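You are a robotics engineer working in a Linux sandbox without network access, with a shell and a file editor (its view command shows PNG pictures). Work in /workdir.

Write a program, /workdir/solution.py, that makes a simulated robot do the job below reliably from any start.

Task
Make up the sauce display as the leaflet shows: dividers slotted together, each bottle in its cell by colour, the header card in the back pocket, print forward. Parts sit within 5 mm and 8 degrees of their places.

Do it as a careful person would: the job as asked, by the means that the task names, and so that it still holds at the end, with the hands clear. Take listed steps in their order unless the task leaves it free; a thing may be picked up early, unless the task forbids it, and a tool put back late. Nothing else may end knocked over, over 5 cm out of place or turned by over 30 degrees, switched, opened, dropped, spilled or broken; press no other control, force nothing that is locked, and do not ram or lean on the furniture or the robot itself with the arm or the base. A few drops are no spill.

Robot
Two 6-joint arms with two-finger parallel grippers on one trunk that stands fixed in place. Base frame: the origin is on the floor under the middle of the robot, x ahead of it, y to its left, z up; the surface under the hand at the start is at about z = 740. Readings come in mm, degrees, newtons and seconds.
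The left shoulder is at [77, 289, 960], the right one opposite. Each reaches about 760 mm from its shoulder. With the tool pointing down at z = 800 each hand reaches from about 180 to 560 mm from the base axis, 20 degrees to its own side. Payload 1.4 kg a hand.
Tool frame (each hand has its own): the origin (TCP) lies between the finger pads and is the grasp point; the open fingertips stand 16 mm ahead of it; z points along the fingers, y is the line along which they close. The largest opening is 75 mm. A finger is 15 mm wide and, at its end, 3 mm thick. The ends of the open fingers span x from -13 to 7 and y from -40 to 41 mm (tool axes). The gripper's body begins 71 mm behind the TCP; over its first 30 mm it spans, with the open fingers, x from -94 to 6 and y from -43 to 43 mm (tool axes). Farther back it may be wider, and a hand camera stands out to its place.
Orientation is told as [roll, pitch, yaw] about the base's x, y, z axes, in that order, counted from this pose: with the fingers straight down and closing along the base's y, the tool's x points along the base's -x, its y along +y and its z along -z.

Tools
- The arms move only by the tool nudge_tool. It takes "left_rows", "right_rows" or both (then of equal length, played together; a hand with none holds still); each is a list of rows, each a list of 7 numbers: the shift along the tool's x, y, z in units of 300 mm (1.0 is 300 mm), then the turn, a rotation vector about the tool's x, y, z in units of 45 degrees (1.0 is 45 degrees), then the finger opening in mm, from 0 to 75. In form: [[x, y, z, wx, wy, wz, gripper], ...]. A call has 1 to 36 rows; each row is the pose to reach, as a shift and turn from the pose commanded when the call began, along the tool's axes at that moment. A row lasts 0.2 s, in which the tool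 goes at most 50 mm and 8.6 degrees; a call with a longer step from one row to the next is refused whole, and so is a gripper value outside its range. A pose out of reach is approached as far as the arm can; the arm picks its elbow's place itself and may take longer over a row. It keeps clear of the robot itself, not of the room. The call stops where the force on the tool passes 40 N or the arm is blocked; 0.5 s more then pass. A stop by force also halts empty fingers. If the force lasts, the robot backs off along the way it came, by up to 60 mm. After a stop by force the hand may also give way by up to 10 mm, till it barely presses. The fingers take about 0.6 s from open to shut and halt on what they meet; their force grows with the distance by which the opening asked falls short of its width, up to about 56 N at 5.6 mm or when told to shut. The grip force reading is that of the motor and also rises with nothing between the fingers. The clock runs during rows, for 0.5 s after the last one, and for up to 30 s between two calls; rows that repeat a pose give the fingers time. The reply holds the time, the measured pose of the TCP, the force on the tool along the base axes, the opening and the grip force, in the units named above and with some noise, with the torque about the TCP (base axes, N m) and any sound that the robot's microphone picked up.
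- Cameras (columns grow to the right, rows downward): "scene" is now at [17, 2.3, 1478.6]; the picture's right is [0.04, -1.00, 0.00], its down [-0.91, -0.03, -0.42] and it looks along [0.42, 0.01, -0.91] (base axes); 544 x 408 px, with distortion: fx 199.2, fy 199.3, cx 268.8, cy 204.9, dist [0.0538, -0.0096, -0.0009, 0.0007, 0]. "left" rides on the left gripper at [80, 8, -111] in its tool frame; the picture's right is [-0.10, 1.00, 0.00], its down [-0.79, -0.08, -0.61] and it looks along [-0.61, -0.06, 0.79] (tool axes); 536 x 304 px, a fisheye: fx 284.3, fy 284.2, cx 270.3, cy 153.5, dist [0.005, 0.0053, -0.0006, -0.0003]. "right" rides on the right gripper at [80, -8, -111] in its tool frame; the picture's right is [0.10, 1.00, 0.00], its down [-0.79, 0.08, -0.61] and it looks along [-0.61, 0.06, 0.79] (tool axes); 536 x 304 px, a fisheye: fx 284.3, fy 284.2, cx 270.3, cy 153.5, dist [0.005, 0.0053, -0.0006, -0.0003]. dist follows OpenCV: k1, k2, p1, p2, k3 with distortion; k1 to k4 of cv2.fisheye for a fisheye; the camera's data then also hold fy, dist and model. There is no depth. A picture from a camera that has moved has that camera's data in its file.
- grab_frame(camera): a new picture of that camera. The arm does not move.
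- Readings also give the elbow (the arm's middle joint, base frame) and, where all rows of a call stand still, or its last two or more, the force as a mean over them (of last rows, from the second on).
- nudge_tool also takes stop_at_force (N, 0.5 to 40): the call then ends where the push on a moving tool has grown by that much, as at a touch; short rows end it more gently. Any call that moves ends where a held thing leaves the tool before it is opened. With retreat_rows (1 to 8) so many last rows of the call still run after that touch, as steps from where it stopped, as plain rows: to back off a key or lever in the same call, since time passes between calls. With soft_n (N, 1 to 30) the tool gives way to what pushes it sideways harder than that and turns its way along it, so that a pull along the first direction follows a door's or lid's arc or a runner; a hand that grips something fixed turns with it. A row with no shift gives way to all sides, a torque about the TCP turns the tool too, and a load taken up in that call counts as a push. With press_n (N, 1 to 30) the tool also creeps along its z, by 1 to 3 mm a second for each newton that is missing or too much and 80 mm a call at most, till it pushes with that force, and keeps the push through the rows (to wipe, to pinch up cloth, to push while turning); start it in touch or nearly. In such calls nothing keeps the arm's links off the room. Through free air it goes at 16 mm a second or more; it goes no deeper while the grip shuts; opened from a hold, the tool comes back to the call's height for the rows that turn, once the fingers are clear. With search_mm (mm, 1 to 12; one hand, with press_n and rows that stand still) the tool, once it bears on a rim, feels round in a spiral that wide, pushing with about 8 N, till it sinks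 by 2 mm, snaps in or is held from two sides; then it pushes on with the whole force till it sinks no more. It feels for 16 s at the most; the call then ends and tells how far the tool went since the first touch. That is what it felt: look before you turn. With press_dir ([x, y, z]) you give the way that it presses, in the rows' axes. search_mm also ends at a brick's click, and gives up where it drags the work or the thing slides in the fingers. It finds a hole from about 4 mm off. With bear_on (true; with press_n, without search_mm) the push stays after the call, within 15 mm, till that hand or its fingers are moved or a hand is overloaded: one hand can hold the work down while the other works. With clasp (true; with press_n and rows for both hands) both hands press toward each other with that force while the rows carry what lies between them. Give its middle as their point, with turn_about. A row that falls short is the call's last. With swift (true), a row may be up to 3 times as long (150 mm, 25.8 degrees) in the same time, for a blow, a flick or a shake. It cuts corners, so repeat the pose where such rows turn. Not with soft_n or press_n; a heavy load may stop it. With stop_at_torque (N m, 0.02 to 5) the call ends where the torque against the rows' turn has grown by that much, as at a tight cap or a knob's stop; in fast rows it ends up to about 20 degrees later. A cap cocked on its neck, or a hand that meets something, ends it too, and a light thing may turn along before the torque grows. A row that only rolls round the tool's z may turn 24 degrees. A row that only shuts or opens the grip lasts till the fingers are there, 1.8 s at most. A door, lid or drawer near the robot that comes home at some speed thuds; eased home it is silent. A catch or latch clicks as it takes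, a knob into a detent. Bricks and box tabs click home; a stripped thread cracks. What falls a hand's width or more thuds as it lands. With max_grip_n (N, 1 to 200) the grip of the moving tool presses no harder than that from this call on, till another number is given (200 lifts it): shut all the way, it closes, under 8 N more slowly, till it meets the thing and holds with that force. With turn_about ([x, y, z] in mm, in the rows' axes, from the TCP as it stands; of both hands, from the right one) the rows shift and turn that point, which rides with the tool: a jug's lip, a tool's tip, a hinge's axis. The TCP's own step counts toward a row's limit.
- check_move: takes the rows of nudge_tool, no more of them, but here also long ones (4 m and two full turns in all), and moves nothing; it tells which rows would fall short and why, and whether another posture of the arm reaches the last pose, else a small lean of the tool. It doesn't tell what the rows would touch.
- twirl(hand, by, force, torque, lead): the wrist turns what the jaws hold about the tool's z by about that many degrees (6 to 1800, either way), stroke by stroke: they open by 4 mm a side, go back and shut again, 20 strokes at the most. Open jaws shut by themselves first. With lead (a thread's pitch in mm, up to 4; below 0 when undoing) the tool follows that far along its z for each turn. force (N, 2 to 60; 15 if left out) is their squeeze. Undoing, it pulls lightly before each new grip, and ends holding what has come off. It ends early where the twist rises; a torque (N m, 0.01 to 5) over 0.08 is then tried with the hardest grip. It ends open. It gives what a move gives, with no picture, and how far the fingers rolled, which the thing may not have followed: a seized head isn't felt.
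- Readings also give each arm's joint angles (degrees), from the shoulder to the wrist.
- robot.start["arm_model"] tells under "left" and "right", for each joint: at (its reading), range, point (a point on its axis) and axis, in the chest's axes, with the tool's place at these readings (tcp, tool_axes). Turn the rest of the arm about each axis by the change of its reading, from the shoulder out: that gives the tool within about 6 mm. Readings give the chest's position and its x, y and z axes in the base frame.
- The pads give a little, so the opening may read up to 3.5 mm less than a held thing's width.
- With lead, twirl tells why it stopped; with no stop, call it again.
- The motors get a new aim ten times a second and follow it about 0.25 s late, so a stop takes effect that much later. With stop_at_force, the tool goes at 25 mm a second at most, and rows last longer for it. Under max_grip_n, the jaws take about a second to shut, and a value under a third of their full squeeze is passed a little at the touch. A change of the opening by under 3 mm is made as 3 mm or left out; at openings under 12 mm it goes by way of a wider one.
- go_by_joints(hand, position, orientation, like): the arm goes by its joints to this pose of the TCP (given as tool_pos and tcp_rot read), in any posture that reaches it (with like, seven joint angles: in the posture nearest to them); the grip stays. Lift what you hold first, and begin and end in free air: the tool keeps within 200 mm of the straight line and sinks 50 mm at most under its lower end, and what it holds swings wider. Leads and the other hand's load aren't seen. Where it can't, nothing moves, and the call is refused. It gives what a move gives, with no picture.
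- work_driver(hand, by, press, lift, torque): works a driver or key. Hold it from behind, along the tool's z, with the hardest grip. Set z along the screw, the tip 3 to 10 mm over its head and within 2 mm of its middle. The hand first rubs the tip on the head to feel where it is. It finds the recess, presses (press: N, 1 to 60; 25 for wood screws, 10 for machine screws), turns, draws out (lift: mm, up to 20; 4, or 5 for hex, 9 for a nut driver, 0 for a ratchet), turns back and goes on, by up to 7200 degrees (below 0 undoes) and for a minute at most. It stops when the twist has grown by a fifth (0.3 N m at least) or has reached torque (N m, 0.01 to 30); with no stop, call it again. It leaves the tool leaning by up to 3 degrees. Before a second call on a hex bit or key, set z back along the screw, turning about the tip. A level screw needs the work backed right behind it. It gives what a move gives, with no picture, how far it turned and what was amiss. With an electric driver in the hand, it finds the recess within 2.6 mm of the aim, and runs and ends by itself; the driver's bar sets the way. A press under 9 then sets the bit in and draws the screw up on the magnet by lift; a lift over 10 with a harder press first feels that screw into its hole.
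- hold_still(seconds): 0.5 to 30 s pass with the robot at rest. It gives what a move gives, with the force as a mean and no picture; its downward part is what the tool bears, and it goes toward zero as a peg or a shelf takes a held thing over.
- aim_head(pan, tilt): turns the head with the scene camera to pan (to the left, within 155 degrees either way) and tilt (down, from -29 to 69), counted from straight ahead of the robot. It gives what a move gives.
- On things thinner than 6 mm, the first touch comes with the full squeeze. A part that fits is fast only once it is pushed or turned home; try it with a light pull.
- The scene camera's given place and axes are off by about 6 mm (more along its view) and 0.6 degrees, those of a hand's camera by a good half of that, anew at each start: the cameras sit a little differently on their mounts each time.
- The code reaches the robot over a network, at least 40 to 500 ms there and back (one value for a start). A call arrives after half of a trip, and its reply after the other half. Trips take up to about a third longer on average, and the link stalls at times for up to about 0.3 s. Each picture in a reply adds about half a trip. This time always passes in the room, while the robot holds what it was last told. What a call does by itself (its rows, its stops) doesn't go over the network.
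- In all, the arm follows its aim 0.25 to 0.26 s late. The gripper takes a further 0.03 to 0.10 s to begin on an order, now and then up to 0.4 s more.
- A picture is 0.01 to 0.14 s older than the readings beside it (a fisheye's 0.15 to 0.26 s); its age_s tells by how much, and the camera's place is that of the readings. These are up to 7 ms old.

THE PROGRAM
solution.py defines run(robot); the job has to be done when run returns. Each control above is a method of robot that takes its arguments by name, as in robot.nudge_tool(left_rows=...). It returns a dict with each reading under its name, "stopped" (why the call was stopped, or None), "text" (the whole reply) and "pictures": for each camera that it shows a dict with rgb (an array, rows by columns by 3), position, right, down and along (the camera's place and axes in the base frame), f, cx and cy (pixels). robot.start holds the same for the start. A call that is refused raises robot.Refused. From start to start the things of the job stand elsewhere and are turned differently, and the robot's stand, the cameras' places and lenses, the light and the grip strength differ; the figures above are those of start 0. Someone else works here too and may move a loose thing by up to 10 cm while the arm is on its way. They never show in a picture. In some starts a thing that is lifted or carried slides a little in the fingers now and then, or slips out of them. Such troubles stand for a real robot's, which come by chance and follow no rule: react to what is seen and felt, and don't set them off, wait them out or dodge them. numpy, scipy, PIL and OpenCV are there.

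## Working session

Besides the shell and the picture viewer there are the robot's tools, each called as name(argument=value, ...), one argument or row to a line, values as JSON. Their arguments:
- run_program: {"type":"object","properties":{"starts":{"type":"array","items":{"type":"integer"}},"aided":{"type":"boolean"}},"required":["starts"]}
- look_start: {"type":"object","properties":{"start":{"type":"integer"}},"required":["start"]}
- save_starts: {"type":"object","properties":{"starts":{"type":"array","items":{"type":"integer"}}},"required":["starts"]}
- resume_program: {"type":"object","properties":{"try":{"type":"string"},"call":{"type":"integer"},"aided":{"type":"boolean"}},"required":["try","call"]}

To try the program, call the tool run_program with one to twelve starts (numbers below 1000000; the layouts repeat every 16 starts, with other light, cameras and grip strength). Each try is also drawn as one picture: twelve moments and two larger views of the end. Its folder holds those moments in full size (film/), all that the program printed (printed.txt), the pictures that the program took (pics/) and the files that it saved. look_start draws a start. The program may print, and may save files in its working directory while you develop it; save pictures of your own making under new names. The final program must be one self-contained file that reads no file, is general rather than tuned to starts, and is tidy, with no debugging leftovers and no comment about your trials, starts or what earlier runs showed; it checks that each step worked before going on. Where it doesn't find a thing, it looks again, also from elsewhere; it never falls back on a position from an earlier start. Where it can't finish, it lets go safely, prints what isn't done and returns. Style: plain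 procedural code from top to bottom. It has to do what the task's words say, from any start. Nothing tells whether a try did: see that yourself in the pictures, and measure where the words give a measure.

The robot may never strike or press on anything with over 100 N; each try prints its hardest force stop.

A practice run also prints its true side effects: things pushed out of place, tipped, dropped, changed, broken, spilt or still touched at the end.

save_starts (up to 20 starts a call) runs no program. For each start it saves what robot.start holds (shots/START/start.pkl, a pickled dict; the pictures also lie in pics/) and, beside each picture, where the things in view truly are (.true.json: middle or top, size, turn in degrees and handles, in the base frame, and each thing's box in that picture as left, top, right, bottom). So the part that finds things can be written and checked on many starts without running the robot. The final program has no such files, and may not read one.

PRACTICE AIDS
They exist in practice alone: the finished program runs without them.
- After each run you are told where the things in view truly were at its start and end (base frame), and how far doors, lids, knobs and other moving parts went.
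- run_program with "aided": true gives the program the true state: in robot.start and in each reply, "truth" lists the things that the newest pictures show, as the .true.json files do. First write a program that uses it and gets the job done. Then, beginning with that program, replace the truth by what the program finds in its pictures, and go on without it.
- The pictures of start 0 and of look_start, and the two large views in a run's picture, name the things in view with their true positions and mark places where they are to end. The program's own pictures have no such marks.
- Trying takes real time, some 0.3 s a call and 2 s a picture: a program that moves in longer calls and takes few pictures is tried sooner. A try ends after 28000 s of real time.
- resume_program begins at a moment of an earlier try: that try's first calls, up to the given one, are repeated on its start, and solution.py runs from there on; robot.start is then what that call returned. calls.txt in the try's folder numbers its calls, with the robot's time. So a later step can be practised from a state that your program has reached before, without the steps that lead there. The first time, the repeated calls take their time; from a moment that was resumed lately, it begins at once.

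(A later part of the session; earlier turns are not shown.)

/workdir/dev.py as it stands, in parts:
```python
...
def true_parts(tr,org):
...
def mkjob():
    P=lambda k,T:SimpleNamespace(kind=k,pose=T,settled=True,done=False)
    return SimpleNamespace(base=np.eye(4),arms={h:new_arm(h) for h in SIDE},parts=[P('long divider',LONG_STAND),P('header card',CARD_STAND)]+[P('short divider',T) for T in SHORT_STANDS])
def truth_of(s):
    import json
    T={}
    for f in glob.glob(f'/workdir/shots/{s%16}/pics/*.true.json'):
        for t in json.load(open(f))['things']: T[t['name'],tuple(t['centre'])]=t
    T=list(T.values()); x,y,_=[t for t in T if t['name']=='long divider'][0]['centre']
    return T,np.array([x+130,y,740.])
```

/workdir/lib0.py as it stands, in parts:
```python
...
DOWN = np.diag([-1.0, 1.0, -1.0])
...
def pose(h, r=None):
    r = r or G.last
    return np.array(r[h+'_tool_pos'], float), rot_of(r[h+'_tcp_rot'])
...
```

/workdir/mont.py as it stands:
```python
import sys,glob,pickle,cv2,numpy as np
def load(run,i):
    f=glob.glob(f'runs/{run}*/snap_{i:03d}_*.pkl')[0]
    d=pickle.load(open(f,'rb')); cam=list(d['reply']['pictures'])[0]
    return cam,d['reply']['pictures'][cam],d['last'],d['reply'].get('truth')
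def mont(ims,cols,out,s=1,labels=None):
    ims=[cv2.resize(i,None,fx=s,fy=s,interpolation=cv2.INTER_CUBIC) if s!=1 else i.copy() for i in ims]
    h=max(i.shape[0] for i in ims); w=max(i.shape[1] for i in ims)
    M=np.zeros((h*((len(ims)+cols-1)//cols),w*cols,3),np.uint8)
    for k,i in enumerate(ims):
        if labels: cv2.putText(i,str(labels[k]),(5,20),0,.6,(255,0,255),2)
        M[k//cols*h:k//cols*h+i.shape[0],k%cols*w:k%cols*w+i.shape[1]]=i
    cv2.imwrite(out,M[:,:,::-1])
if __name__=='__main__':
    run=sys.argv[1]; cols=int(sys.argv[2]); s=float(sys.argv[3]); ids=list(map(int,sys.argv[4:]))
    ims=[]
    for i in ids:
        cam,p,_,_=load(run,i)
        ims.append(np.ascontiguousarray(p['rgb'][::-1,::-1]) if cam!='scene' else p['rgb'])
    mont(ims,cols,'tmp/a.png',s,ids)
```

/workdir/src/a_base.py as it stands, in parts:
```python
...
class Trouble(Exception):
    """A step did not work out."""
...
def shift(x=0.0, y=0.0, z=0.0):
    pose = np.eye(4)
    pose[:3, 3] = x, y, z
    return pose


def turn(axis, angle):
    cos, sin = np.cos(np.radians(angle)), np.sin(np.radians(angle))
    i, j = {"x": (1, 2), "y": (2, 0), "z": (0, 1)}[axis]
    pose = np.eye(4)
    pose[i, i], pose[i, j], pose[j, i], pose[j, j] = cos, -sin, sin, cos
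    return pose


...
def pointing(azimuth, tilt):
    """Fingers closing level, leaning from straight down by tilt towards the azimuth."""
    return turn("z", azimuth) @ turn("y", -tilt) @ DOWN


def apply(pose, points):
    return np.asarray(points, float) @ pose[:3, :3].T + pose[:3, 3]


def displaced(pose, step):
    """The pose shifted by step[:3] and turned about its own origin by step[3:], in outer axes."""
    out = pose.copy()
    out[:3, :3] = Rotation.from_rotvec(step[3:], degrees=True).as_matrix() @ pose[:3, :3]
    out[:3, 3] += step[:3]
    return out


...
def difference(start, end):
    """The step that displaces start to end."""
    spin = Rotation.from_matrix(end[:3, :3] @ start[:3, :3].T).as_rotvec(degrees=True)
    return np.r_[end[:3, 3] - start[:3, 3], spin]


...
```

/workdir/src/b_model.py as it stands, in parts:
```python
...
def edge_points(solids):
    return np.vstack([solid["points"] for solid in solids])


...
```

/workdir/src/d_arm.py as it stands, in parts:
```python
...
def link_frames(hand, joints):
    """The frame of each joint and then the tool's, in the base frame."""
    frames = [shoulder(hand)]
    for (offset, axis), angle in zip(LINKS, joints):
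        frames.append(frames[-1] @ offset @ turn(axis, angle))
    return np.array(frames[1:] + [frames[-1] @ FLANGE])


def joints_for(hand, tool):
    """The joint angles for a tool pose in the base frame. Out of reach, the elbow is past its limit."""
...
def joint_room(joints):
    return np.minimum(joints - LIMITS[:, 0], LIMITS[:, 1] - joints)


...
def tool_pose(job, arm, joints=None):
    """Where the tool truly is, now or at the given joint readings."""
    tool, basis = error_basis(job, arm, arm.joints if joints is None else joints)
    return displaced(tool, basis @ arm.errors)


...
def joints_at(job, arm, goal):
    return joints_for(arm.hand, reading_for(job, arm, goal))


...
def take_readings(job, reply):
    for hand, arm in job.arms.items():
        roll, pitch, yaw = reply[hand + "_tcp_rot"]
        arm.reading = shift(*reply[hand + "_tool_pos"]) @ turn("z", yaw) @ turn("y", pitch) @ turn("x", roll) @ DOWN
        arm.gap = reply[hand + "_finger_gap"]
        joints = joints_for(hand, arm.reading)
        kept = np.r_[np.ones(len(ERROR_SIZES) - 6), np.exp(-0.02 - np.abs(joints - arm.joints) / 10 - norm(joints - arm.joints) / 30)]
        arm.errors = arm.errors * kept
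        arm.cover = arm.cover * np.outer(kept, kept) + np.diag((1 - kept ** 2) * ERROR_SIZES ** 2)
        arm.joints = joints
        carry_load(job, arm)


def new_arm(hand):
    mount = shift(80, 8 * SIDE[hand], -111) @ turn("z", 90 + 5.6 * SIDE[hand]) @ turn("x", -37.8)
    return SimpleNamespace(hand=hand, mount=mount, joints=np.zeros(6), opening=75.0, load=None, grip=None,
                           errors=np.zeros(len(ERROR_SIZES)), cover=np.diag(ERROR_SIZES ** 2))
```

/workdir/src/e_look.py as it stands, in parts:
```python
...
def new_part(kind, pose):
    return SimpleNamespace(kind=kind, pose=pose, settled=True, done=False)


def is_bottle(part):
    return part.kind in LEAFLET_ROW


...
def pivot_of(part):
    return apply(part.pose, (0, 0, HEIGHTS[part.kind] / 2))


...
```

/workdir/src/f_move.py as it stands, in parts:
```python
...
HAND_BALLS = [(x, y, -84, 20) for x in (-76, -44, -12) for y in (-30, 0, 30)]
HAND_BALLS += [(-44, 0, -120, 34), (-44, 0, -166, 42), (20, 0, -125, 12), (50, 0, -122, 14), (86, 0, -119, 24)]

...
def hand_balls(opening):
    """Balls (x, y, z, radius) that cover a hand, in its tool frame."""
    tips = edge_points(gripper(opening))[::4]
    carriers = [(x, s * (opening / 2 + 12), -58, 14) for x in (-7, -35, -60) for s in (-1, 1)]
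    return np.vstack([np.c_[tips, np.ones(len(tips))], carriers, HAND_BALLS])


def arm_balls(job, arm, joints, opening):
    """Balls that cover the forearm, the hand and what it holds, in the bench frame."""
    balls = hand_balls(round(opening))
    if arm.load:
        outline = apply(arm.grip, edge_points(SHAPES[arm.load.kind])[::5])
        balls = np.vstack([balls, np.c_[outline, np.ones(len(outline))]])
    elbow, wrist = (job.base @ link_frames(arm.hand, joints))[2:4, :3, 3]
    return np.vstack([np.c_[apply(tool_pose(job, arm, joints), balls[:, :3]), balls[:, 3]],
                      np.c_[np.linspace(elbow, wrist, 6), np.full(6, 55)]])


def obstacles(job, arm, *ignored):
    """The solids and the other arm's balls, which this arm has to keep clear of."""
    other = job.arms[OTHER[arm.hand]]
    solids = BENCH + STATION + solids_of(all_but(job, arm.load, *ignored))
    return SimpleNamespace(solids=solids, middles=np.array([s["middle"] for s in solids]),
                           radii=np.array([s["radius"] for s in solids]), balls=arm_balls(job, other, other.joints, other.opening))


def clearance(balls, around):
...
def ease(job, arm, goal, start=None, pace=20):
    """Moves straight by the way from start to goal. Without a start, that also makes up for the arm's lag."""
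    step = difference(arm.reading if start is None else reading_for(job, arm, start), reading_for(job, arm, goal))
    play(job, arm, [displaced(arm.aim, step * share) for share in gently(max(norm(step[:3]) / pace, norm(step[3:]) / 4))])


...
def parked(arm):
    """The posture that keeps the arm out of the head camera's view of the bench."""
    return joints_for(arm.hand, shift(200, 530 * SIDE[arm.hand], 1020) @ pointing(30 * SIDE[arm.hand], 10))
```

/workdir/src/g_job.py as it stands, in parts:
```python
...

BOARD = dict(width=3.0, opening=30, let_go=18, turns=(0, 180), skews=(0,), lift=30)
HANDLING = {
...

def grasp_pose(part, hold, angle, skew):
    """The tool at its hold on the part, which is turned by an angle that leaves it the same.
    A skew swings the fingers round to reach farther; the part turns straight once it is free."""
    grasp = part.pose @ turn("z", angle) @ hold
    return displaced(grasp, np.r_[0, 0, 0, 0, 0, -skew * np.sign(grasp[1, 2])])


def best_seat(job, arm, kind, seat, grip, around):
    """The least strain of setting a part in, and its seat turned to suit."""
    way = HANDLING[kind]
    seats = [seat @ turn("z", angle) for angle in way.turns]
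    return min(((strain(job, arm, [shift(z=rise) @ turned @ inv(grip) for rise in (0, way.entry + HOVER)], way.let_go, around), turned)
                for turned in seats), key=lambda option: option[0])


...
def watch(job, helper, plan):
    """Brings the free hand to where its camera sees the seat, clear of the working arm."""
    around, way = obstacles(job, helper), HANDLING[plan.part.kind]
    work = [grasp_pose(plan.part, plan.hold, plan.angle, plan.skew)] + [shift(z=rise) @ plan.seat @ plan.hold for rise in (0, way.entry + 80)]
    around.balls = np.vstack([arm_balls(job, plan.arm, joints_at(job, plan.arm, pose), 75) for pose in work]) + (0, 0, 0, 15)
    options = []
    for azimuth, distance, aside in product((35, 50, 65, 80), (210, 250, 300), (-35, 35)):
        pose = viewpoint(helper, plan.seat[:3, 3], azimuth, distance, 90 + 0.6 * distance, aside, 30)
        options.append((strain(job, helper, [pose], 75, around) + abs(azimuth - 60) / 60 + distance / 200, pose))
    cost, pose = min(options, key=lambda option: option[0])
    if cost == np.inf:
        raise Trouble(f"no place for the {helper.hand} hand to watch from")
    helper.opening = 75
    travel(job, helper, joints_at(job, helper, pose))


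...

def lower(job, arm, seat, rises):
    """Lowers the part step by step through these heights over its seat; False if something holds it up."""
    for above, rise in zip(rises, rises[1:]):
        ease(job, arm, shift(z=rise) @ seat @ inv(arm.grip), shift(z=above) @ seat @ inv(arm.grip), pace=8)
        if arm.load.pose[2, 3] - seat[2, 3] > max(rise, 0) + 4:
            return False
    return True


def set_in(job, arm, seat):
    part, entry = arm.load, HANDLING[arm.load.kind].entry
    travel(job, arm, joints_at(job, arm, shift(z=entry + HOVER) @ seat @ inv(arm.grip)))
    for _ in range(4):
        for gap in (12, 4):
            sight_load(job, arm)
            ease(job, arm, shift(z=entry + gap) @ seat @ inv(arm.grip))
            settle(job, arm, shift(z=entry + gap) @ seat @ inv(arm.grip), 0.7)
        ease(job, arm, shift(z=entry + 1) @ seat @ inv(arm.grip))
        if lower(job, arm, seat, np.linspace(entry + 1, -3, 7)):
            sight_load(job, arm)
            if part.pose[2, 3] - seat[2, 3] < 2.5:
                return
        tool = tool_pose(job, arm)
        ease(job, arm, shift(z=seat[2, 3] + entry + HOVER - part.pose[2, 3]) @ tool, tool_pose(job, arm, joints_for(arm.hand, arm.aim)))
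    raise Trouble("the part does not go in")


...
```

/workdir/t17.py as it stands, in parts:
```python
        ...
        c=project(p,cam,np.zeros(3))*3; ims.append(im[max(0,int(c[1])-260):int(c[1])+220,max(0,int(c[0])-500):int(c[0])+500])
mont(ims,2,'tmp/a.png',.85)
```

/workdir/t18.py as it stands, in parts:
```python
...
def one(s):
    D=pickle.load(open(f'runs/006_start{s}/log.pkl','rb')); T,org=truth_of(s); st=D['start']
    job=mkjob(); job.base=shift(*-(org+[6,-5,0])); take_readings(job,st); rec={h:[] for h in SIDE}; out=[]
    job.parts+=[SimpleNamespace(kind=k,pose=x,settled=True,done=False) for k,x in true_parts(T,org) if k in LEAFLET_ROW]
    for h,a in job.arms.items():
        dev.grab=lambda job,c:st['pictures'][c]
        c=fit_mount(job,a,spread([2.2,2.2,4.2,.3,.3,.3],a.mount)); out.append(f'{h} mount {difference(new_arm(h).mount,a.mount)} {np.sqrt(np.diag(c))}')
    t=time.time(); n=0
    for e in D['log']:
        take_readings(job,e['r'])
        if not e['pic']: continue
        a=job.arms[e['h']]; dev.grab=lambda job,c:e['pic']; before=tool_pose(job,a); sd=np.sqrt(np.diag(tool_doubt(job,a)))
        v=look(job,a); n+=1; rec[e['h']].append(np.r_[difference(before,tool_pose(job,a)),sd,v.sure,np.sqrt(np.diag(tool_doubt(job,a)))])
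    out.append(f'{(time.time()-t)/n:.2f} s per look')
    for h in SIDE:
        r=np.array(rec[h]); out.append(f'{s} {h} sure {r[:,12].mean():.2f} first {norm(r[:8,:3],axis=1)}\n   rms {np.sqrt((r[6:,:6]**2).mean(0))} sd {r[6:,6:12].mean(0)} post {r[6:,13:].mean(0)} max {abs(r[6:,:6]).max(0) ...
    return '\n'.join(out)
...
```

```bash
cd /workdir && cat > t20.py <<'EOF'
from dev import *
def mk(s):
    T,org=truth_of(s); job=mkjob(); job.base=shift(*-org)
    job.parts+=[new_part(k,x) for k,x in true_parts(T,org) if k in LEAFLET_ROW]
    for a in job.arms.values(): a.joints=parked(a); a.aim=a.reading=link_frames(a.hand,a.joints)[-1]; a.gap=75
    return job
if __name__=='__main__':
  for s in (0,6):
    job=mk(s); a=job.arms['right']
    for y in (-94.8,0):
      for tilt in (15,25,35,45,55,65,75):
        h=shift(0,y,59)@pointing(90,tilt); o=[]
        for P in (LONG_STAND@h, shift(z=9)@h, shift(z=9+73)@h):
            q=joints_at(job,a,P); o.append(f'{np.round(joint_room(q)[2:]).astype(int)} c{clearance(arm_balls(job,a,q,20),obstacles(job,a,job.parts[0])):.0f}')
        print(s,y,tilt,*o)
  job=mk(1); print([(p.kind,p.pose[:2,3]) for p in job.parts[6:]])
EOF
python3 t20.py
```

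```text
0 -94.8 15 [59 57 76 66] c22 [57 40 75 56] c13 [48 26 75 56] c40
0 -94.8 25 [52 65 67 63] c1 [64 47 65 53] c4 [55 33 65 53] c40
0 -94.8 35 [47 73 58 61] c-7 [70 53 55 52] c7 [62 40 55 52] c40
0 -94.8 45 [42 82 48 59] c-5 [75 60 45 51] c1 [68 46 45 51] c40
0 -94.8 55 [37 85 37 59] c-14 [75 67 35 50] c-0 [73 53 35 50] c15
0 -94.8 65 [34 74 27 60] c-11 [72 74 25 51] c-5 [76 61 25 51] c13
0 -94.8 75 [31 57 17 66] c-16 [68 87 15 56] c-11 [70 74 15 56] c-2
0 0 15 [76 53 78 76] c26 [35 31 76 65] c25 [20 16 76 65] c40
0 0 25 [67 64 70 75] c25 [48 43 67 64] c25 [37 30 67 64] c40
0 0 35 [59 76 62 75] c26 [58 55 58 64] c17 [50 41 58 64] c40
0 0 45 [51 87 54 76] c27 [66 66 49 65] c3 [60 53 49 65] c29
0 0 55 [44 72 46 78] c19 [74 79 40 67] c-4 [68 66 40 67] c9
0 0 65 [38 53 37 83] c9 [73 82 31 72] c-4 [77 81 31 72] c12
0 0 75 [34 29 30 93] c-11 [68 60 23 83] c-15 [69 72 23 83] c7
6 -94.8 15 [68 45 75 57] c22 [-8  7 74 51] c10 [-8  0 74 51] c40
6 -94.8 25 [74 52 65 55] c1 [ 8 18 64 49] c13 [-8  2 64 49] c40
6 -94.8 35 [74 59 56 53] c-18 [22 29 55 47] c12 [-2  9 55 47] c40
6 -94.8 45 [69 66 46 52] c-15 [31 36 45 46] c4 [18 22 45 46] c40
6 -94.8 55 [65 73 35 52] c-21 [37 43 34 46] c-5 [28 30 34 46] c34
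6 -94.8 65 [62 81 25 53] c-23 [41 50 24 47] c-16 [36 39 24 47] c23
6 -94.8 75 [59 82 15 58] c-26 [46 62 14 51] c-23 [43 51 14 51] c17
6 0 15 [48 38 76 68] c26 [-8 10 75 60] c1 [-8  3 75 60] c40
6 0 25 [59 50 68 66] c25 [-8 15 66 58] c5 [-8  7 66 58] c40
6 0 35 [68 61 59 66] c26 [-8 20 57 58] c11 [-8 12 57 58] c40
6 0 45 [76 72 50 67] c27 [15 37 47 59] c6 [-8 18 47 59] c28
6 0 55 [70 85 41 69] c26 [30 52 38 61] c-1 [21 39 38 61] c13
6 0 65 [64 75 32 75] c13 [40 68 29 66] c-4 [35 57 29 66] c15
6 0 75 [59 53 24 85] c-11 [49 86 20 77] c-15 [48 80 20 77] c7
[('red', array([-41., 248.])), ('red', array([ -9., 163.])), ('green', array([-151.,  217.])), ('green', array([-159.,  293.])), ('yellow', array([-116., -296.])), ('yellow', array([111., 315.])), ('green', array([ -73., -179.])), ('green', array([  88., -333.])), ('red', array([-166., -185.])), ('red', array([   2., -202.]))]
```

```bash
cd /workdir && python3 - <<'EOF'
s=open('src/f_move.py').read()
s=s.replace(", (50, 0, -122, 14), (86, 0, -119, 24)]",", (50, 0, -122, 13)]")
old=s[s.index('def arm_balls('):s.index('def obstacles')]
s=s.replace(old,'''def arm_balls(job, arm, joints, opening):
    """Balls that cover the forearm, the hand with its camera and what it holds, in the bench frame."""
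    balls = np.vstack([hand_balls(round(opening)), [*apply(arm.mount, (0, 0, -11)), 18]])
    tool, (elbow, wrist) = tool_pose(job, arm, joints), (job.base @ link_frames(arm.hand, joints))[2:4, :3, 3]
    balls = np.vstack([np.c_[apply(tool, balls[:, :3]), balls[:, 3]], np.c_[np.linspace(elbow, wrist, 6), np.full(6, 55)]])
    return np.vstack([balls, part_balls(arm.load.kind, tool @ arm.grip)]) if arm.load else balls


def part_balls(kind, pose):
    outline = apply(pose, edge_points(SHAPES[kind])[::5])
    return np.c_[outline, np.ones(len(outline))]


''')
open('src/f_move.py','w').write(s)

s=open('src/g_job.py').read()
old=s[s.index('BOARD = dict('):s.index('def grasp_pose')]
s=s.replace(old,'''# For each kind of part: its width in the fingers, their opening before and after, the turns that leave it
# the same, how far to lift it, the height over its seat at which it enters, how far behind the seat it
# runs at each height, and the holds on it, each with a measure of how little it is liked.
BOARD = dict(width=3.0, opening=30, let_go=18, turns=(0, 180), skews=(0,), lift=32)
HANDLING = {
    "long divider": SimpleNamespace(**BOARD, entry=RIM - FLOOR, run=((20, 45), (0, -28)), holds=[
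        (shift(0, PITCH * k, 59) @ pointing(90, tilt), 0.08 * abs(k) + abs(tilt - 25) / 100) for k in (-2, -1, 0) for tilt in range(15, 51, 5)]),
    "short divider": SimpleNamespace(**BOARD, entry=DIVIDER_H, run=((0,), (0,)), holds=[
        (shift(0, -30, 59) @ pointing(90, tilt), abs(tilt - 28) / 100) for tilt in range(10, 53, 6)]),
    "header card": SimpleNamespace(width=3.0, opening=50, let_go=24, turns=(0,), skews=(0, 6, 12, 18), lift=62,
                                   entry=POCKET_RIM - FLOOR, run=((40, 50, 55), (0, 2, -1.2)), holds=[
        (shift(0, -s * 80, CARD_H - 14) @ pointing(90 * s, tilt), tilt / 300) for s in (-1, 1) for tilt in (45, 55, 65, 72, 77, 81, 85, 89)])}
HANDLING.update(dict.fromkeys(LEAFLET_ROW, SimpleNamespace(
    width=24.7, opening=62, let_go=40, turns=range(-90, 91, 15), skews=(0,), lift=25, entry=DIVIDER_H, run=((0,), (0,)), holds=[
        (shift(z=105) @ pointing(0, tilt), abs(tilt - 25) / 100) for tilt in (15, 25, 32, 39, 46, 53)])))
STAND_OFF, HOVER = 60, 22


def over(kind, seat, rise):
    """Where a part should be on its way in, at a height over its seat."""
    return shift(np.interp(rise, *HANDLING[kind].run), 0, rise) @ seat


''')
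s=s.replace("[shift(z=rise) @ turned @ inv(grip) for rise in (0, way.entry + HOVER)]","[over(kind, turned, rise) @ inv(grip) for rise in (0, 20, way.entry + HOVER)]")
old=s[s.index('    around, way = obstacles(job, helper)'):s.index('    options = []')]
s=s.replace(old,'''    around, kind = obstacles(job, helper), plan.part.kind
    work = [grasp_pose(plan.part, plan.hold, plan.angle, plan.skew), plan.seat @ plan.hold, over(kind, plan.seat, HANDLING[kind].entry + HOVER) @ plan.hold]
    spots = [shift(z=rise) @ pose for pose in (plan.part.pose, (plan.part.pose + plan.seat) / 2, plan.seat) for rise in (0, 60, 120)]
    around.balls = np.vstack([arm_balls(job, plan.arm, joints_at(job, plan.arm, pose), 75) for pose in work]
                             + [part_balls(kind, pose) for pose in spots]) + (0, 0, 0, 22)
''')
s=s.replace("(plan.part.pose + plan.seat) / 2, plan.seat)","shift(*(plan.seat - plan.part.pose)[:3, 3] / 2) @ plan.part.pose, plan.seat)")
s=s.replace('''        ease(job, arm, shift(z=rise) @ seat @ inv(arm.grip), shift(z=above) @ seat @ inv(arm.grip), pace=8)''','''        ease(job, arm, tool_over(arm, seat, rise), tool_over(arm, seat, above), pace=8)''')
s=s.replace("shift(z=entry + HOVER) @ seat @ inv(arm.grip)","tool_over(arm, seat, entry + HOVER)").replace("shift(z=entry + gap) @ seat @ inv(arm.grip)","tool_over(arm, seat, entry + gap)").replace("shift(z=entry + 1) @ seat @ inv(arm.grip)","tool_over(arm, seat, entry + 1)")
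s=s.replace('''def lower(''','''def tool_over(arm, seat, rise):
    return over(arm.load.kind, seat, rise) @ inv(arm.grip)


def lower(''')
s=s.replace("np.linspace(entry + 1, -3, 7)","entry + np.r_[1, -5, -11, np.linspace(-22, -entry - 3, 4)]")
open('src/g_job.py','w').write(s)
EOF
time python3 t19.py
```

```text
L0 [465.   0.] cal 1111111111 lR25:0.4 sR28:1.0 sR22:1.2 sL28:1.1 sL22:1.3 yL32:0.4 gL39:0.5 gR39:0.5 rL39:0.6 rR32:0.5 yR25:0.4 gL25:1.0 gR25:0.9 rL25:1.1 rR25:1.0 hL72s6:1.6 [29s, 693s]
L1 [515. 100.] cal 1111111111 lL20:0.6 sR34:1.8 sR22:2.4 !!short divider Trouble('no clear way for the right arm') ['set_in', 'travel'] [3s, 107s]
L2 [515.  50.] cal 1111111111 lL25:0.5 sR34:1.6 sR22:1.5 sL22:1.4 sL40:1.8 yL32:0.4 gL39:0.6 gR46:0.7 rL39:0.6 rR39:0.6 yR39:0.6 gL25:1.0 gR46:1.1 rL25:1.0 rR32:1.0 hR85s6:1.8 [26s, 716s]
L3 [515. 100.] cal 1111111111 lL15:0.7 sR34:1.6 sR28:1.5 sL28:1.0 sL28:1.0 yL32:0.4 gL39:0.6 gR46:1.0 rL39:0.8 rR46:0.7 yR46:0.7 gL25:0.9 gR46:1.0 rL25:1.0 rR46:1.0 hR89s6:1.6 [25s, 725s]
L4 [465. 150.] cal 1111111111 lL25:0.5 sR40:2.2 sR22:2.1 sL28:1.1 sL22:1.3 yL25:0.3 gL39:0.6 gR39:0.8 rL32:0.7 rR39:0.6 yR46:0.7 gL25:1.0 gR39:1.1 rL25:1.0 rR32:1.0 hR85:1.1 [27s, 715s]
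L5 [515.   0.] cal 1111111111 lR30:0.6 sR28:1.2 sR28:1.2 sL28:1.0 sL28:1.2 yL39:0.4 gL39:0.7 gR39:0.6 rL39:0.6 rR39:0.6 yR32:0.5 gL32:1.0 gR32:1.0 rL25:1.0 rR25:1.0 hL77s12:2.1 [27s, 712s]
L6 [565.   0.] cal 1111111111 lR45:1.5 sR34:1.1 sR34:1.3 sL34:1.4 sL34:1.8 yL46:0.6 gL46:1.1 gR46:1.1 rL46:0.9 rR46:0.9 yR39:0.6 gL32:1.0 gR32:1.3 rL32:1.0 rR32:1.0 hL89s18:2.6 [22s, 730s]
L7 [515.   0.] cal 1111111111 lL35:0.6 sR22:1.5 sR22:1.4 sL34:1.3 sL22:1.4 yL39:0.5 gL39:0.6 gR46:0.6 rL39:0.6 rR39:0.7 yR32:0.5 gL32:1.0 gR32:1.0 rL25:1.0 rR25:0.9 hL77s12:2.1 [26s, 711s]
L8 [515. 150.] cal 1111111111 lL25:0.6 sR46:2.2 sL22:3.7 sL22:1.4 sL40:5.6 !!short divider Trouble('no place for the right hand to watch from') ['watch'] [4s, 188s]
L9 [515. -50.] cal 1111111111 lR25:0.5 sR34:1.2 sR22:1.9 sL22:2.0 !!short divider Trouble('no such part is to be seen within reach') ['choose'] [4s, 184s]
L10 [465. 150.] cal 1111111111 lL25:0.5 sR40:2.2 sR28:1.4 sL28:1.0 sL28:1.3 yL25:0.3 gL39:0.6 gR39:0.8 rL32:0.7 rR39:0.6 yR46:0.7 gL25:1.0 gR39:1.1 rL25:1.0 rR46:1.0 hR85:1.1 [26s, 712s]
L11 [515.   0.] cal 1111111111 lR35:0.6 sR28:1.1 sR34:1.3 sL22:1.5 sL28:1.5 yL39:0.4 gL39:0.8 gR39:0.7 rL39:0.6 rR39:0.6 yR32:0.5 gL32:1.0 gR25:1.0 rL25:0.9 rR25:1.0 hL77s12:2.1 [24s, 711s]
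L12 [465.   0.] cal 1111111111 lR20:0.4 sR22:1.4 sR22:1.4 sL34:1.2 sL22:1.6 yR32:0.4 gL39:0.6 gR39:0.5 rL39:0.6 rR32:0.6 yL25:0.4 gL25:0.9 gR25:1.0 rL25:1.0 rR25:1.0 hL72s6:1.6 [28s, 699s]
L13 [515.   0.] cal 1111111111 lL35:0.6 sR28:1.0 sR28:1.0 sL28:1.2 sL22:1.4 yL39:0.5 gL39:0.7 gR39:0.6 rL39:0.6 rR39:0.7 yR32:0.6 gL32:1.1 gR32:1.0 rL25:1.0 rR25:1.0 hL77s12:2.1 [26s, 707s]
L14 [565. -50.] cal 1111111111 lR40:1.3 sR34:1.3 sR34:1.7 sL40:1.3 sL40:2.6 yL53:0.6 gL46:1.1 gR39:1.0 rL53:0.9 rR39:0.9 yR39:0.5 gL46:1.0 gR32:1.1 rL46:1.0 rR32:1.0 hL89s18:2.4 [22s, 730s]
L15 [465. 100.] cal 1111111111 lL15:0.5 sR28:1.4 sR28:1.5 sL28:1.2 sL22:1.3 yL25:0.4 gL32:0.6 gR39:0.5 rL32:0.6 rR39:0.5 yR39:0.7 gL25:0.9 gR46:1.0 rL25:1.0 rR25:1.0 hR81:1.2 [27s, 699s]
real	2m59.609s
user	5m37.654s
sys	0m4.034s
```

```bash
cd /workdir && cat > src/z_dev.py <<'EOF'


# ================= development only =================
import pickle as _pk, time as _tm, os as _os, sys as _sys, traceback as _tb
np.set_printoptions(precision=1, suppress=True, linewidth=200)
_D = SimpleNamespace(log=[], n=0, truth=[], org=None, out=None, job=None, k=0, t0=_tm.time())
def _say(*a):
    print(f"[{_D.n}]", *a, file=_D.out, flush=True)
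class _Bot:
    def __init__(s, robot):
        s.r = robot; s.start = robot.start; s.Refused = robot.Refused; s.note(robot.start)
    def note(s, r):
        if r.get("truth"): _D.truth = r["truth"]
        for t in _D.truth:
            if t["name"] == "display tray" and _D.org is None: _D.tray = t
    def __getattr__(s, name):
        def call(**k):
            _D.n += 1
            r = getattr(s.r, name)(**k); s.note(r)
            _D.log.append((_D.n, name, k, {a: ({c: {d: e for d, e in p.items() if d != "rgb"} for c, p in b.items()} if a == "pictures" else b) for a, b in r.items()}))
            if name == "nudge_tool":
                h = "left" if "left_rows" in k else "right"
                extra = r["text"][:300] if r["stopped"] or "out of reach" in r["text"] else ""
                snd = [v for a, v in r.items() if "sound" in a or "hear" in a]
                _D.last = (h, r, extra, snd)
            return r
        return call
def _true(part):
    best = None
    for t in _D.truth:
        if t["name"].startswith(part.kind) and _D.org is not None:
            d = pivot_of(part) - (np.array(t["centre"]) - _D.org)
            if best is None or norm(d) < norm(best[0]): best = (d, t["tilt"], t["yaw"])
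    return "" if best is None else f"est-true {best[0]} tilt {best[1]} yaw {best[2]}"
def _wrap(name, after=None, before=None):
    f = globals()[name]
    def g(*a, **k):
        if before: before(*a, **k)
        r = f(*a, **k)
        if after: after(r, *a, **k)
        return r
    globals()[name] = g
def _fit(r, *a, **k): _D.fit = r
def _play(r, job, arm, aims, **k):
    h, rep, extra, snd = _D.last
    _say(f"   {h[0].upper()} n{len(aims)} at {tool_pose(job, arm)[:3, 3]} lag {difference(arm.reading, arm.aim)} F{np.array(rep[h + '_wrist_force'])} gap {arm.gap} t{rep['clock']}", extra, *snd,
         *([f"foot {arm.load.pose[:3, 3]}"] if arm.load else []))
def _put(job, *a, **k):
    _D.job = job; _D.k += 1
    state = dict(vars(job)); state.pop("robot")
    _pk.dump((state, _D.org, _D.n, _D.k), open(f"ck_{_D.k:02d}.pkl", "wb"))
    _say(f"===== ck {_D.k} {a[0]} real {_tm.time() - _D.t0:.0f}s")
def _station(r, job):
    for t in _D.truth:
        if t["name"] == "long divider": _D.org = np.array([t["centre"][0] + 130, t["centre"][1], 740.])
    _say("station", inv(job.base)[:3, 3], _D.org)
_wrap("fit", _fit); _wrap("play", _play); _wrap("put", before=_put); _wrap("find_station", _station)
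_wrap("place_hand", lambda r, job, arm, p: _say(f"  look {arm.hand} n{_D.fit.count} sh{_D.fit.share:.2f} step {_D.fit.step}"))
_wrap("fit_part", lambda r, job, view, part, *a, **k: _say(f"  part {part.kind} by {view.arm.hand if view.arm else 'scene'} {'NO' if r is None else ''} n{_D.fit.count} sh{_D.fit.share:.2f} step {_D.fit.step} foot {part.pose[:3, 3]} up {np.degrees(part.pose[:2, 2])}", _true(part)))
_wrap("survey", lambda r, job: _say("survey", *[f"{p.kind[0]}{p.pose[:2, 3].round()}" for p in job.parts if is_bottle(p) and not p.done]))
_wrap("choose", lambda p, *a, **k: _say(f"plan {p.arm.hand} cost {p.cost:.2f} hold {p.hold[:3, 3]} tilt {np.degrees(np.arccos(-p.hold[2, 2])):.0f} angle {p.angle} skew {p.skew} part {p.part.pose[:3, 3]}"))
_wrap("calibrate", lambda r, job, arm: _say("mount", difference(new_arm(arm.hand).mount, arm.mount)))
for _n in ("watch", "take", "set_in", "lower", "let_go", "check_seated"):
    _wrap(_n, before=lambda *a, _n=_n, **k: _say("--", _n))
_init = Trouble.__init__
def _trouble(s, *a):
    _init(s, *a); _say("TROUBLE", *a, getattr(_D, "last", ("", "", ""))[2])
Trouble.__init__ = _trouble
_run, _set_up = run, set_up
def run(robot):
    global set_up
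    _D.out = open("trace.txt", "w")
    bot = _Bot(robot)
    if _RESUME:
        state, _D.org, _D.n, _D.k = _pk.loads(_RESUME); _D.k -= 1
        set_up = lambda robot: SimpleNamespace(robot=robot, **state)
    try:
        _run(bot)
    except Exception:
        _say(_tb.format_exc()); print(_tb.format_exc()[-400:])
    finally:
        _say(f"end real {_tm.time() - _D.t0:.0f}s")
        _pk.dump((_D.log, {a: b for a, b in robot.start.items() if a != "pictures"}), open("log.pkl", "wb"))
EOF
cat > build.py <<'EOF'
# python3 build.py [final | dev [RUN CK]]
import sys,glob,pickle
src=''.join(open(f).read() for f in sorted(glob.glob('/workdir/src/[a-y]_*.py'))).rstrip()+'\n'
if sys.argv[1]=='dev':
    blob=b''
    if len(sys.argv)>2:
        d=glob.glob(f'/workdir/runs/{sys.argv[2]}*')[0]; blob=open(f'{d}/ck_{int(sys.argv[3]):02d}.pkl','rb').read(); print('resume',d,'call',pickle.loads(blob)[2])
    src+=f'\n_RESUME = {blob!r}\n'+open('/workdir/src/z_dev.py').read()
open('/workdir/solution.py','w').write(src); compile(src,'solution.py','exec')
EOF
python3 build.py dev
```

```text
(no output)
```

run_program(
  starts=[0],
  aided=true,
)

```text
start 0: the program ran to its end; ended at 384 s after 278 calls; force stops 0; side effects: show cross1 is still touched; picture: runs/007_start0/film.png
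truly, at the start (base frame, mm): long divider middle [335.0, 0.0, 780.0], turned -90.0 degrees; short divider middle [560.0, 250.0, 780.0], turned 0.0 degrees; short divider middle [560.0, 195.0, 780.0], turned 0.0 degrees; short divider middle [560.0, -195.0, 780.0], turned 0.0 degrees; short divider middle [560.0, -250.0, 780.0], turned 0.0 degrees; header card middle [590.0, 0.0, 838.0], turned -90.0 degrees; red sauce bottle middle [296.0, 321.0, 796.0], turned 138.0 degrees; red sauce bottle middle [453.0, 165.0, 796.0], turned -80.0 degrees; green sauce bottle middle [330.0, 227.0, 796.0], turned 64.0 degrees; green sauce bottle middle [504.0, 392.0, 796.0], turned -19.0 degrees; yellow sauce bottle middle [360.0, -342.0, 796.0], turned 110.0 degrees; yellow sauce bottle middle [468.0, 279.0, 796.0], turned -118.0 degrees; green sauce bottle middle [454.0, -191.0, 796.0], turned -95.0 degrees; green sauce bottle middle [568.0, -394.0, 796.0], turned -22.0 degrees; red sauce bottle middle [358.0, -215.0, 796.0], turned -60.0 degrees; red sauce bottle middle [444.0, -329.0, 796.0], turned 129.0 degrees
truly, at the end (base frame, mm): long divider middle [465.0, 1.0, 784.0], turned -90.0 degrees; short divider middle [560.0, 250.0, 780.0], turned 0.0 degrees; short divider middle [465.0, 25.0, 867.0], turned 0.0 degrees; short divider middle [465.0, -70.0, 784.0], turned 0.0 degrees; short divider middle [465.0, -23.0, 784.0], turned 0.0 degrees; header card middle [590.0, 0.0, 838.0], turned -90.0 degrees; red sauce bottle middle [296.0, 321.0, 796.0], turned 138.0 degrees; red sauce bottle middle [453.0, 165.0, 796.0], turned -80.0 degrees; green sauce bottle middle [330.0, 227.0, 796.0], turned 64.0 degrees; green sauce bottle middle [504.0, 392.0, 796.0],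 turned -19.0 degrees; yellow sauce bottle middle [360.0, -342.0, 796.0], turned 110.0 degrees; yellow sauce bottle middle [468.0, 279.0, 796.0], turned -118.0 degrees; green sauce bottle middle [454.0, -191.0, 796.0], turned -95.0 degrees; green sauce bottle middle [568.0, -394.0, 796.0], turned -22.0 degrees; red sauce bottle middle [358.0, -215.0, 796.0], turned -60.0 degrees; red sauce bottle middle [444.0, -329.0, 796.0], turned 129.0 degrees
~~^^^^^^^^^^^^^^^^^^^^^^^^^^^^^^^^^^^^^
  File "solution.py", line 1153, in g
    r = f(*a, **k)
  File "solution.py", line 1073, in put
    set_in(job, plan.arm, plan.seat)
    ~~~~~~^^^^^^^^^^^^^^^^^^^^^^^^^^
  File "solution.py", line 1153, in g
    r = f(*a, **k)
  File "solution.py", line 1047, in set_in
    raise Trouble("the part does not go in")
<run_path>.Trouble: the part does not go in
```

```bash
cd /workdir && wc -l src/*.py | tail -9; sed -n '/===== ck 1/,/===== ck 2/p' runs/007_start0/trace.txt | cut -c1-190; grep -E "mount|station|=====" runs/007_start0/trace.txt
```

```text
   94 src/a_base.py
  128 src/b_model.py
  186 src/c_vision.py
  113 src/d_arm.py
  157 src/e_look.py
  155 src/f_move.py
  279 src/g_job.py
   83 src/z_dev.py
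 1195 total
[29] ===== ck 1 long divider real 46s
[30]    L n3 at [-266.   525.   281.5] lag [-0.2 -0.2 -0.8 -0.5  0.1 -0.1] F[ 0.6 -0.9 -0.5] gap 40.0 t62.1 
[31]    R n3 at [-260.5 -520.5  279.5] lag [-0.   0.2  0.4  0.1  0.   0.1] F[-0.1  1.5 -0.6] gap 39.6 t63.3 
[32] survey r[-170.  320.] r[-108. -215.] r[ -22. -327.] r[-13. 165.] g[-138.  226.] y[-108. -339.] y[ -2. 276.] g[ -11. -191.] g[ 34. 389.] g[  97. -390.]
[32] plan right cost 0.33 hold [ 0.  0. 59.] tilt 25 angle 0 skew 0 part [-130.    0.    6.]
[32] -- watch
[33]    L n19 at [-28.2 209.7 218.4] lag [-0.2 -1.8 -2.8 -0.2  0.3 -0.1] F[1.1 0.5 0.5] gap 74.9 t69.2 
[33] -- take
[34]    R n26 at [-128.1  -25.5  122.2] lag [-2.   0.2 -2.9 -0.1  0.3  0.3] F[ 0.4 -0.1  1.1] gap 29.5 t75.0 
[35]   look right n828 sh0.85 step [-0.9  1.5 -0.6  0.1  0.3  0.1]
[35]   part long divider by right  n111 sh0.86 step [ 0.1  0.1 -0.  -0.  -0.2  0.1] foot [-129.8    0.1    6. ] up [-0.2  0. ] est-true [ 0.1  0.1 -0. ] tilt 0 yaw -90.0
[36]    R n4 at [-130.5  -13.8   93.7] lag [-1.8  0.7 -2.7 -0.1  0.5 -0. ] F[ 1.1 -0.3  0.6] gap 29.5 t76.7 
[37]   look right n756 sh0.81 step [-0.3 -0.1 -0.1 -0.   0.1 -0.1]
[37]   part long divider by right  n115 sh0.83 step [-0.  -0.2  0.1 -0.  -0.  -0. ] foot [-129.8   -0.1    6. ] up [-0.2  0. ] est-true [ 0.1 -0.1  0. ] tilt 0 yaw -90.0
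[38]    R n4 at [-132.6   -1.    63.4] lag [ 0.6  1.6 -1.   0.  -0.1 -0.1] F[-1.4 -1.6  0.3] gap 29.5 t78.2 
[39]    R n3 at [-129.6    1.    64.6] lag [ 0.1  0.5 -0.6 -0.2 -0.3 -0. ] F[-1.   0.2  0.5] gap 29.5 t79.4 
[40]    R n3 at [-129.2    0.7   64.7] lag [-0.7 -0.3 -0.3 -0.  -0.2 -0. ] F[ 0.5  0.4 -0.5] gap 29.5 t80.6 
[41]    R n3 at [-129.9   -0.4   63.9] lag [-0.8 -0.1  0.9  0.3 -0.2  0.1] F[1.1 0.8 0.7] gap 29.5 t81.8 
[42]    R n3 at [-130.9   -0.6   63.7] lag [ 0.1  0.4  2.2  0.4 -0.   0.2] F[2.1 1.3 0.6] gap 29.5 t83.0 
[43]    R n3 at [-130.    -1.3   64.2] lag [ 0.1  1.7  3.1  0.4 -0.1  0.3] F[-0.1  0.  -0.1] gap 29.5 t84.2 
[44]    R n2 at [-129.9   -0.1   65.7] lag [-0.   0.5  1.6  0.3 -0.2  0.1] F[-0.6  0.1  0. ] gap 2.5 t86.6 
[45]    R n6 at [-130.7   -1.3   94.3] lag [ 0.7  1.7  5.   0.3 -0.2  0.2] F[-0.4  0.  -0.8] gap 2.5 t88.4  foot [-130.6   -1.3   34.6]
[45] -- set_in
[46]    R n6 at [-68.5 -29.4 140.5] lag [-0.1 -0.3 -0.6 -0.2  0.3  0.1] F[-4.  -2.4 -1.5] gap 2.5 t90.2  foot [-68.1 -29.   80.9]
[47]    R n4 at [-28.   -0.3 139.7] lag [-0.1  0.3 -0.7 -0.2  0.3  0.1] F[-1.2  0.4 -0.6] gap 2.5 t91.6  foot [-27.8   0.   80.1]
[48]   look right n721 sh0.95 step [ 0.2 -1.1 -1.4 -0.1  0.2 -0.2]
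[49]   look left n1067 sh0.87 step [-0.6 -0.1 -0.4  0.   0.2 -0. ]
[49]   part long divider by right  n34 sh0.74 step [ 0.   0.   0.1  0.2 -0.   0. ] foot [-27.7   1.5  81.6] up [-0.5 -0.6] est-true [ 0.   1.1 -0.4] tilt 1 yaw -90.0
[49]   part long divider by left  n89 sh0.84 step [-0.  -0.5  0.2 -0.2  0.   0. ] foot [-27.8   0.9  81.8] up [-0.4 -0.5] est-true [-0.   0.6 -0.2] tilt 1 yaw -90.0
[50]    R n3 at [-28.    1.1 130.9] lag [-0.2 -0.3 -2.8 -0.3  0.4 -0. ] F[0.1 0.4 0.9] gap 2.5 t93.2  foot [-27.9   0.7  71.6]
[51]    R n3 at [-28.1   1.2 128.8] lag [-0.1 -1.  -2.8 -0.3  0.2 -0. ] F[-0.1 -0.3 -0.4] gap 2.5 t94.4  foot [-28.2   0.6  69.5]
[52]   look right n752 sh0.96 step [-0.2  0.  -0.1 -0.   0.   0. ]
[53]   look left n1094 sh0.87 step [-0.2 -0.5 -0.1 -0.   0.  -0.1]
[53]   part long divider by right  n46 sh0.76 step [ 0.1 -0.2  0.1 -0.1 -0.   0. ] foot [-27.9   0.3  69.8] up [0.1 0.1] est-true [ 0.1  0.4 -0.2] tilt 0 yaw -90.0
[53]   part long divider by left  n92 sh0.92 step [-0.1 -0.1 -0.  -0.   0.   0. ] foot [-28.    0.2  69.8] up [0.1 0.1] est-true [ 0.1  0.3 -0.2] tilt 0 yaw -90.0
[54]    R n3 at [-28.8  -0.1 119.3] lag [ 0.6 -0.3 -1.5 -0.   0.   0.1] F[0.3 1.2 0.3] gap 2.5 t96.1  foot [-28.9  -1.1  60.1]
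[55]    R n3 at [-27.8   0.7 119.7] lag [ 0.3 -0.2 -0.5  0.1 -0.1  0.2] F[-2.9 -1.2  0.2] gap 2.5 t97.3  foot [-27.8  -0.2  60.5]
[56]    R n3 at [-27.2   0.4 120.2] lag [-0.5  0.1  0.1  0.1 -0.1  0.1] F[6.1 3.5 0.6] gap 2.5 t98.4  foot [-27.2  -0.3  61. ]
[57]    R n3 at [-28.4   1.3 118.9] lag [-0.2 -0.4  1.8  0.  -0.2 -0.1] F[ 0.4  0.1 -0.1] gap 2.5 t99.6  foot [-28.3   0.5  59.8]
[58]    R n3 at [-28.3   0.8 119. ] lag [-0.  -0.4  3.4  0.  -0.3 -0.2] F[ 0.3  0.2 -0.8] gap 2.5 t100.8  foot [-28.3   0.1  59.9]
[59]    R n3 at [-28.5  -0.1 120.5] lag [ 0.4  0.4  3.6  0.1 -0.3 -0. ] F[ 2.1  0.7 -0.1] gap 2.5 t102.0  foot [-28.4  -0.9  61.3]
[60]    R n3 at [-28.5   0.3 120.3] lag [ 0.8  0.8  1.   0.  -0.2  0. ] F[ 0.3 -0.2  0. ] gap 2.5 t103.2  foot [-28.4  -0.4  61.1]
[60] -- lower
[61]    R n3 at [-26.6   0.8 117.4] lag [ 0.6  0.3 -2.1 -0.  -0.   0.1] F[-0.4  0.4  0.7] gap 2.5 t104.3  foot [-26.3   0.2  58.2]
[62]    R n4 at [-28.1  -0.4 132.3] lag [ 1.5  1.1  6.5  0.5 -0.6  0. ] F[-0.4  0.6 -1.2] gap 2.5 t105.7  foot [-28.4  -1.5  73.1]
[63]   look right n736 sh0.96 step [ 0.4 -0.6  0.6 -0.   0.  -0.1]
[64]   look left n1103 sh0.87 step [-0.1  0.  -0.1  0.   0.  -0. ]
[64]   part long divider by right  n36 sh0.58 step [ 0.1  0.   0.  -0.   0.   0. ] foot [-28.7  -0.9  72.5] up [0.4 0.4] est-true [ 0.5  0.3 -0.5] tilt 0 yaw -90.0
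[64]   part long divider by left  n93 sh0.84 step [-0.   0.1 -0.   0.1  0.  -0. ] foot [-28.8  -0.7  72.5] up [0.4 0.3] est-true [ 0.4  0.5 -0.5] tilt 0 yaw -90.0
[65]    R n3 at [-27.2   1.7 132.8] lag [ 0.6 -0.   2.3  0.3 -0.4 -0. ] F[ 2.2  2.3 -0.6] gap 2.5 t107.4  foot [-26.9   1.3  73.6]
[66]    R n3 at [-28.1   0.5 128.6] lag [ 0.6  0.1  2.4  0.2 -0.3  0. ] F[-0.8  0.5  0.6] gap 2.5 t108.5  foot [-27.9  -0.1  69.4]
[67]   look right n759 sh0.96 step [ 0.1 -0.  -0.3  0.  -0.  -0. ]
[68]   look left n1099 sh0.87 step [ 0.  -0.1  0.   0.   0.  -0. ]
[68]   part long divider by right  n46 sh0.76 step [ 0.  -0.3  0.1 -0.2 -0.  -0. ] foot [-28.   -0.4  69.9] up [-0.1  0.1] est-true [-0.  -0.4 -0.1] tilt 0 yaw -90.0
[68]   part long divider by left  n92 sh0.87 step [-0.   0.1 -0.   0.1  0.  -0. ] foot [-28.   -0.3  69.9] up [-0.1  0. ] est-true [-0.  -0.3 -0.1] tilt 0 yaw -90.0
[69]    R n3 at [-26.8   1.4 125.4] lag [-0.7 -0.6 -2.6 -0.1  0.2  0.1] F[-1.5 -1.9 -0.1] gap 2.5 t110.2  foot [-26.2   0.9  66.3]
[70]    R n3 at [-28.3   1.  121.6] lag [-0.4 -0.8 -3.7 -0.1  0.5  0.1] F[ 0.7  0.1 -0.2] gap 2.5 t111.3  foot [-28.    0.2  62.6]
[71]    R n3 at [-28.    0.6 120.2] lag [-0.5 -0.6 -3.3 -0.2  0.5  0.2] F[0.9 0.6 0.5] gap 2.5 t112.5  foot [-27.9  -0.2  61.1]
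[72]    R n3 at [-28.4   0.4 118. ] lag [-0.2 -0.3 -3.7 -0.3  0.5  0.2] F[ 0.3  0.1 -0.1] gap 2.5 t113.7  foot [-28.3  -0.3  58.9]
[72] -- lower
[73]    R n3 at [-26.9   0.1 111.9] lag [ 0.   0.  -3.6 -0.2  0.4  0.3] F[0.1 0.9 0.3] gap 2.5 t114.9  foot [-26.9  -0.7  52.8]
[74]    R n4 at [-21.4   0.3 103.3] lag [ 1.3 -0.3 -1.  -0.   0.2  0.3] F[-1.9 -0.9 -0.7] gap 2.5 t116.3  foot [-21.6  -0.7  44.3]
[75]    R n5 at [-8.9 -0.4 92.4] lag [ 1.2  0.4 -1.1  0.1  0.2  0.3] F[-2.8 -1.4  0.1] gap 2.5 t117.8  foot [-9.  -1.6 33.4]
[76]    R n4 at [-0.9  0.1 82.5] lag [ 0.6 -0.2 -1.   0.1  0.1  0.3] F[-1.5 -0.8  0.4] gap 2.5 t119.2  foot [-1.2 -1.  23.5]
[77]    R n4 at [-0.   0.3 75.4] lag [-0.3 -0.4 -3.8  0.   0.3  0.4] F[-0.2  0.5  1. ] gap 2.5 t120.6  foot [-0.2 -0.8 16.3]
[78]    R n4 at [ 0.1  0.2 68.2] lag [-0.4 -0.4 -6.5  0.   0.3  0.4] F[-0.7 -1.1  2.4] gap 2.5 t122.0  foot [-0.  -0.8  9.2]
[79]   look right n782 sh0.95 step [ 0.3 -0.7 -0.7 -0.   0.1 -0. ]
[80]   look left n940 sh0.86 step [0. 0. 0. 0. 0. 0.]
[80]   part long divider by right  n49 sh0.55 step [ 0.  -0.3  0.1  0.1 -0.   0. ] foot [-0.2 -0.3  9.9] up [0.1 0.1] est-true [-0.2 -0.3 -0.1] tilt 0 yaw -90.0
[80]   part long divider by left  n89 sh0.90 step [-0.1  0.3 -0.3  0.   0.1 -0. ] foot [-0.3 -0.   9.6] up [0.1 0.1] est-true [-0.3  0.  -0.4] tilt 0 yaw -90.0
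[80] -- let_go
[81]    R n2 at [ 0.4  1.1 66.7] lag [-1.1 -0.6 -4.4 -0.2  0.5  0.1] F[-1.3 -0.6  1.2] gap 18.4 t123.6 
[82]    R n6 at [ -1.9  -0.9 101.4] lag [ 1.4  1.3  6.1  0.5 -0.4  0.1] F[-0.2 -1.3 -0.4] gap 18.4 t125.4 
[82] -- check_seated
[83]   look left n967 sh0.87 step [ 0.  -0.1  0.   0.  -0.   0. ]
[83]   part long divider by left  n108 sh0.84 step [-0.  -0.2  0.   0.   0.1 -0. ] foot [-0.4 -0.2  9.6] up [0.2 0.1] est-true [-0.3 -0.2 -0.4] tilt 0 yaw -90.0
[84]   look right n751 sh0.96 step [ 0.1 -0.2  0.5  0.  -0.  -0. ]
[84]   part long divider by right  n104 sh0.68 step [-0.   0.5  0.2  0.   0.1  0.1] foot [-0.5  0.3  9.8] up [0.2 0. ] est-true [-0.3  0.3 -0.2] tilt 0 yaw -90.0
[84] ===== ck 2 short divider real 120s
[4] station [460.5  -0.4 740. ] [465.   0. 740.]
[18] mount [-5.7 -1.8  5.3  0.1  0.1 -0.1]
[29] mount [ 1.  -2.1 -0.5  0.   0.   0.2]
[29] ===== ck 1 long divider real 46s
[84] ===== ck 2 short divider real 120s
[124] ===== ck 3 short divider real 181s
[186] ===== ck 4 short divider real 273s
```

```bash
cd /workdir && cat > t21.py <<'EOF'
from dev import *
import matplotlib; matplotlib.use('Agg'); import matplotlib.pyplot as plt
def jlog(run):
    log,st=pickle.load(open(glob.glob(f'runs/{run}*')[0]+'/log.pkl','rb'))
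    rd=lambda r,h:shift(*r[h+'_tool_pos'])@turn('z',r[h+'_tcp_rot'][2])@turn('y',r[h+'_tcp_rot'][1])@turn('x',r[h+'_tcp_rot'][0])@DOWN
    aim={h:rd(st,h) for h in SIDE}; out={h:[] for h in SIDE}
    for n,name,k,r in log:
        if name!='nudge_tool': continue
        for h in SIDE:
            if h+'_rows' in k:
                row=np.array(k[h+'_rows'][-1]); aim[h]=aim[h]@displaced(np.eye(4),row[:6]*np.repeat([300,45],3))
                if r['stopped']: aim[h]=rd(r,h)
                out[h].append(np.r_[n,joints_for(h,aim[h]),joints_for(h,rd(r,h))])
    return {h:np.array(v) for h,v in out.items()}
if __name__=='__main__':
    J=jlog(sys.argv[1]); fig,ax=plt.subplots(4,6,figsize=(18,11))
    for i,h in enumerate(SIDE):
        a=J[h]; c,q=a[:,1:7],a[:,7:]; lag=c-q
        for j in range(6):
            dq=np.diff(q[:,j]); ax[2*i,j].scatter(np.sign(dq)*np.log10(1+abs(dq)/.05),lag[1:,j],s=9,c=a[1:,0]); ax[2*i,j].set_title(f'{h} {j} lag vs log dq'); ax[2*i,j].grid()
            x=c[1:,j]-q[:-1,j]; m=abs(x)<2; ax[2*i+1,j].scatter(x[m],dq[m],s=9,c=a[1:,0][m]); ax[2*i+1,j].set_title('dq vs cmd-q_before'); ax[2*i+1,j].grid()
    plt.tight_layout(); plt.savefig('tmp/a.png',dpi=85)
EOF
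python3 t21.py 007
```

```text
Traceback (most recent call last):
  File "/workdir/t21.py", line 2, in <module>
    import matplotlib; matplotlib.use('Agg'); import matplotlib.pyplot as plt
    ^^^^^^^^^^^^^^^^^
ModuleNotFoundError: No module named 'matplotlib'
```

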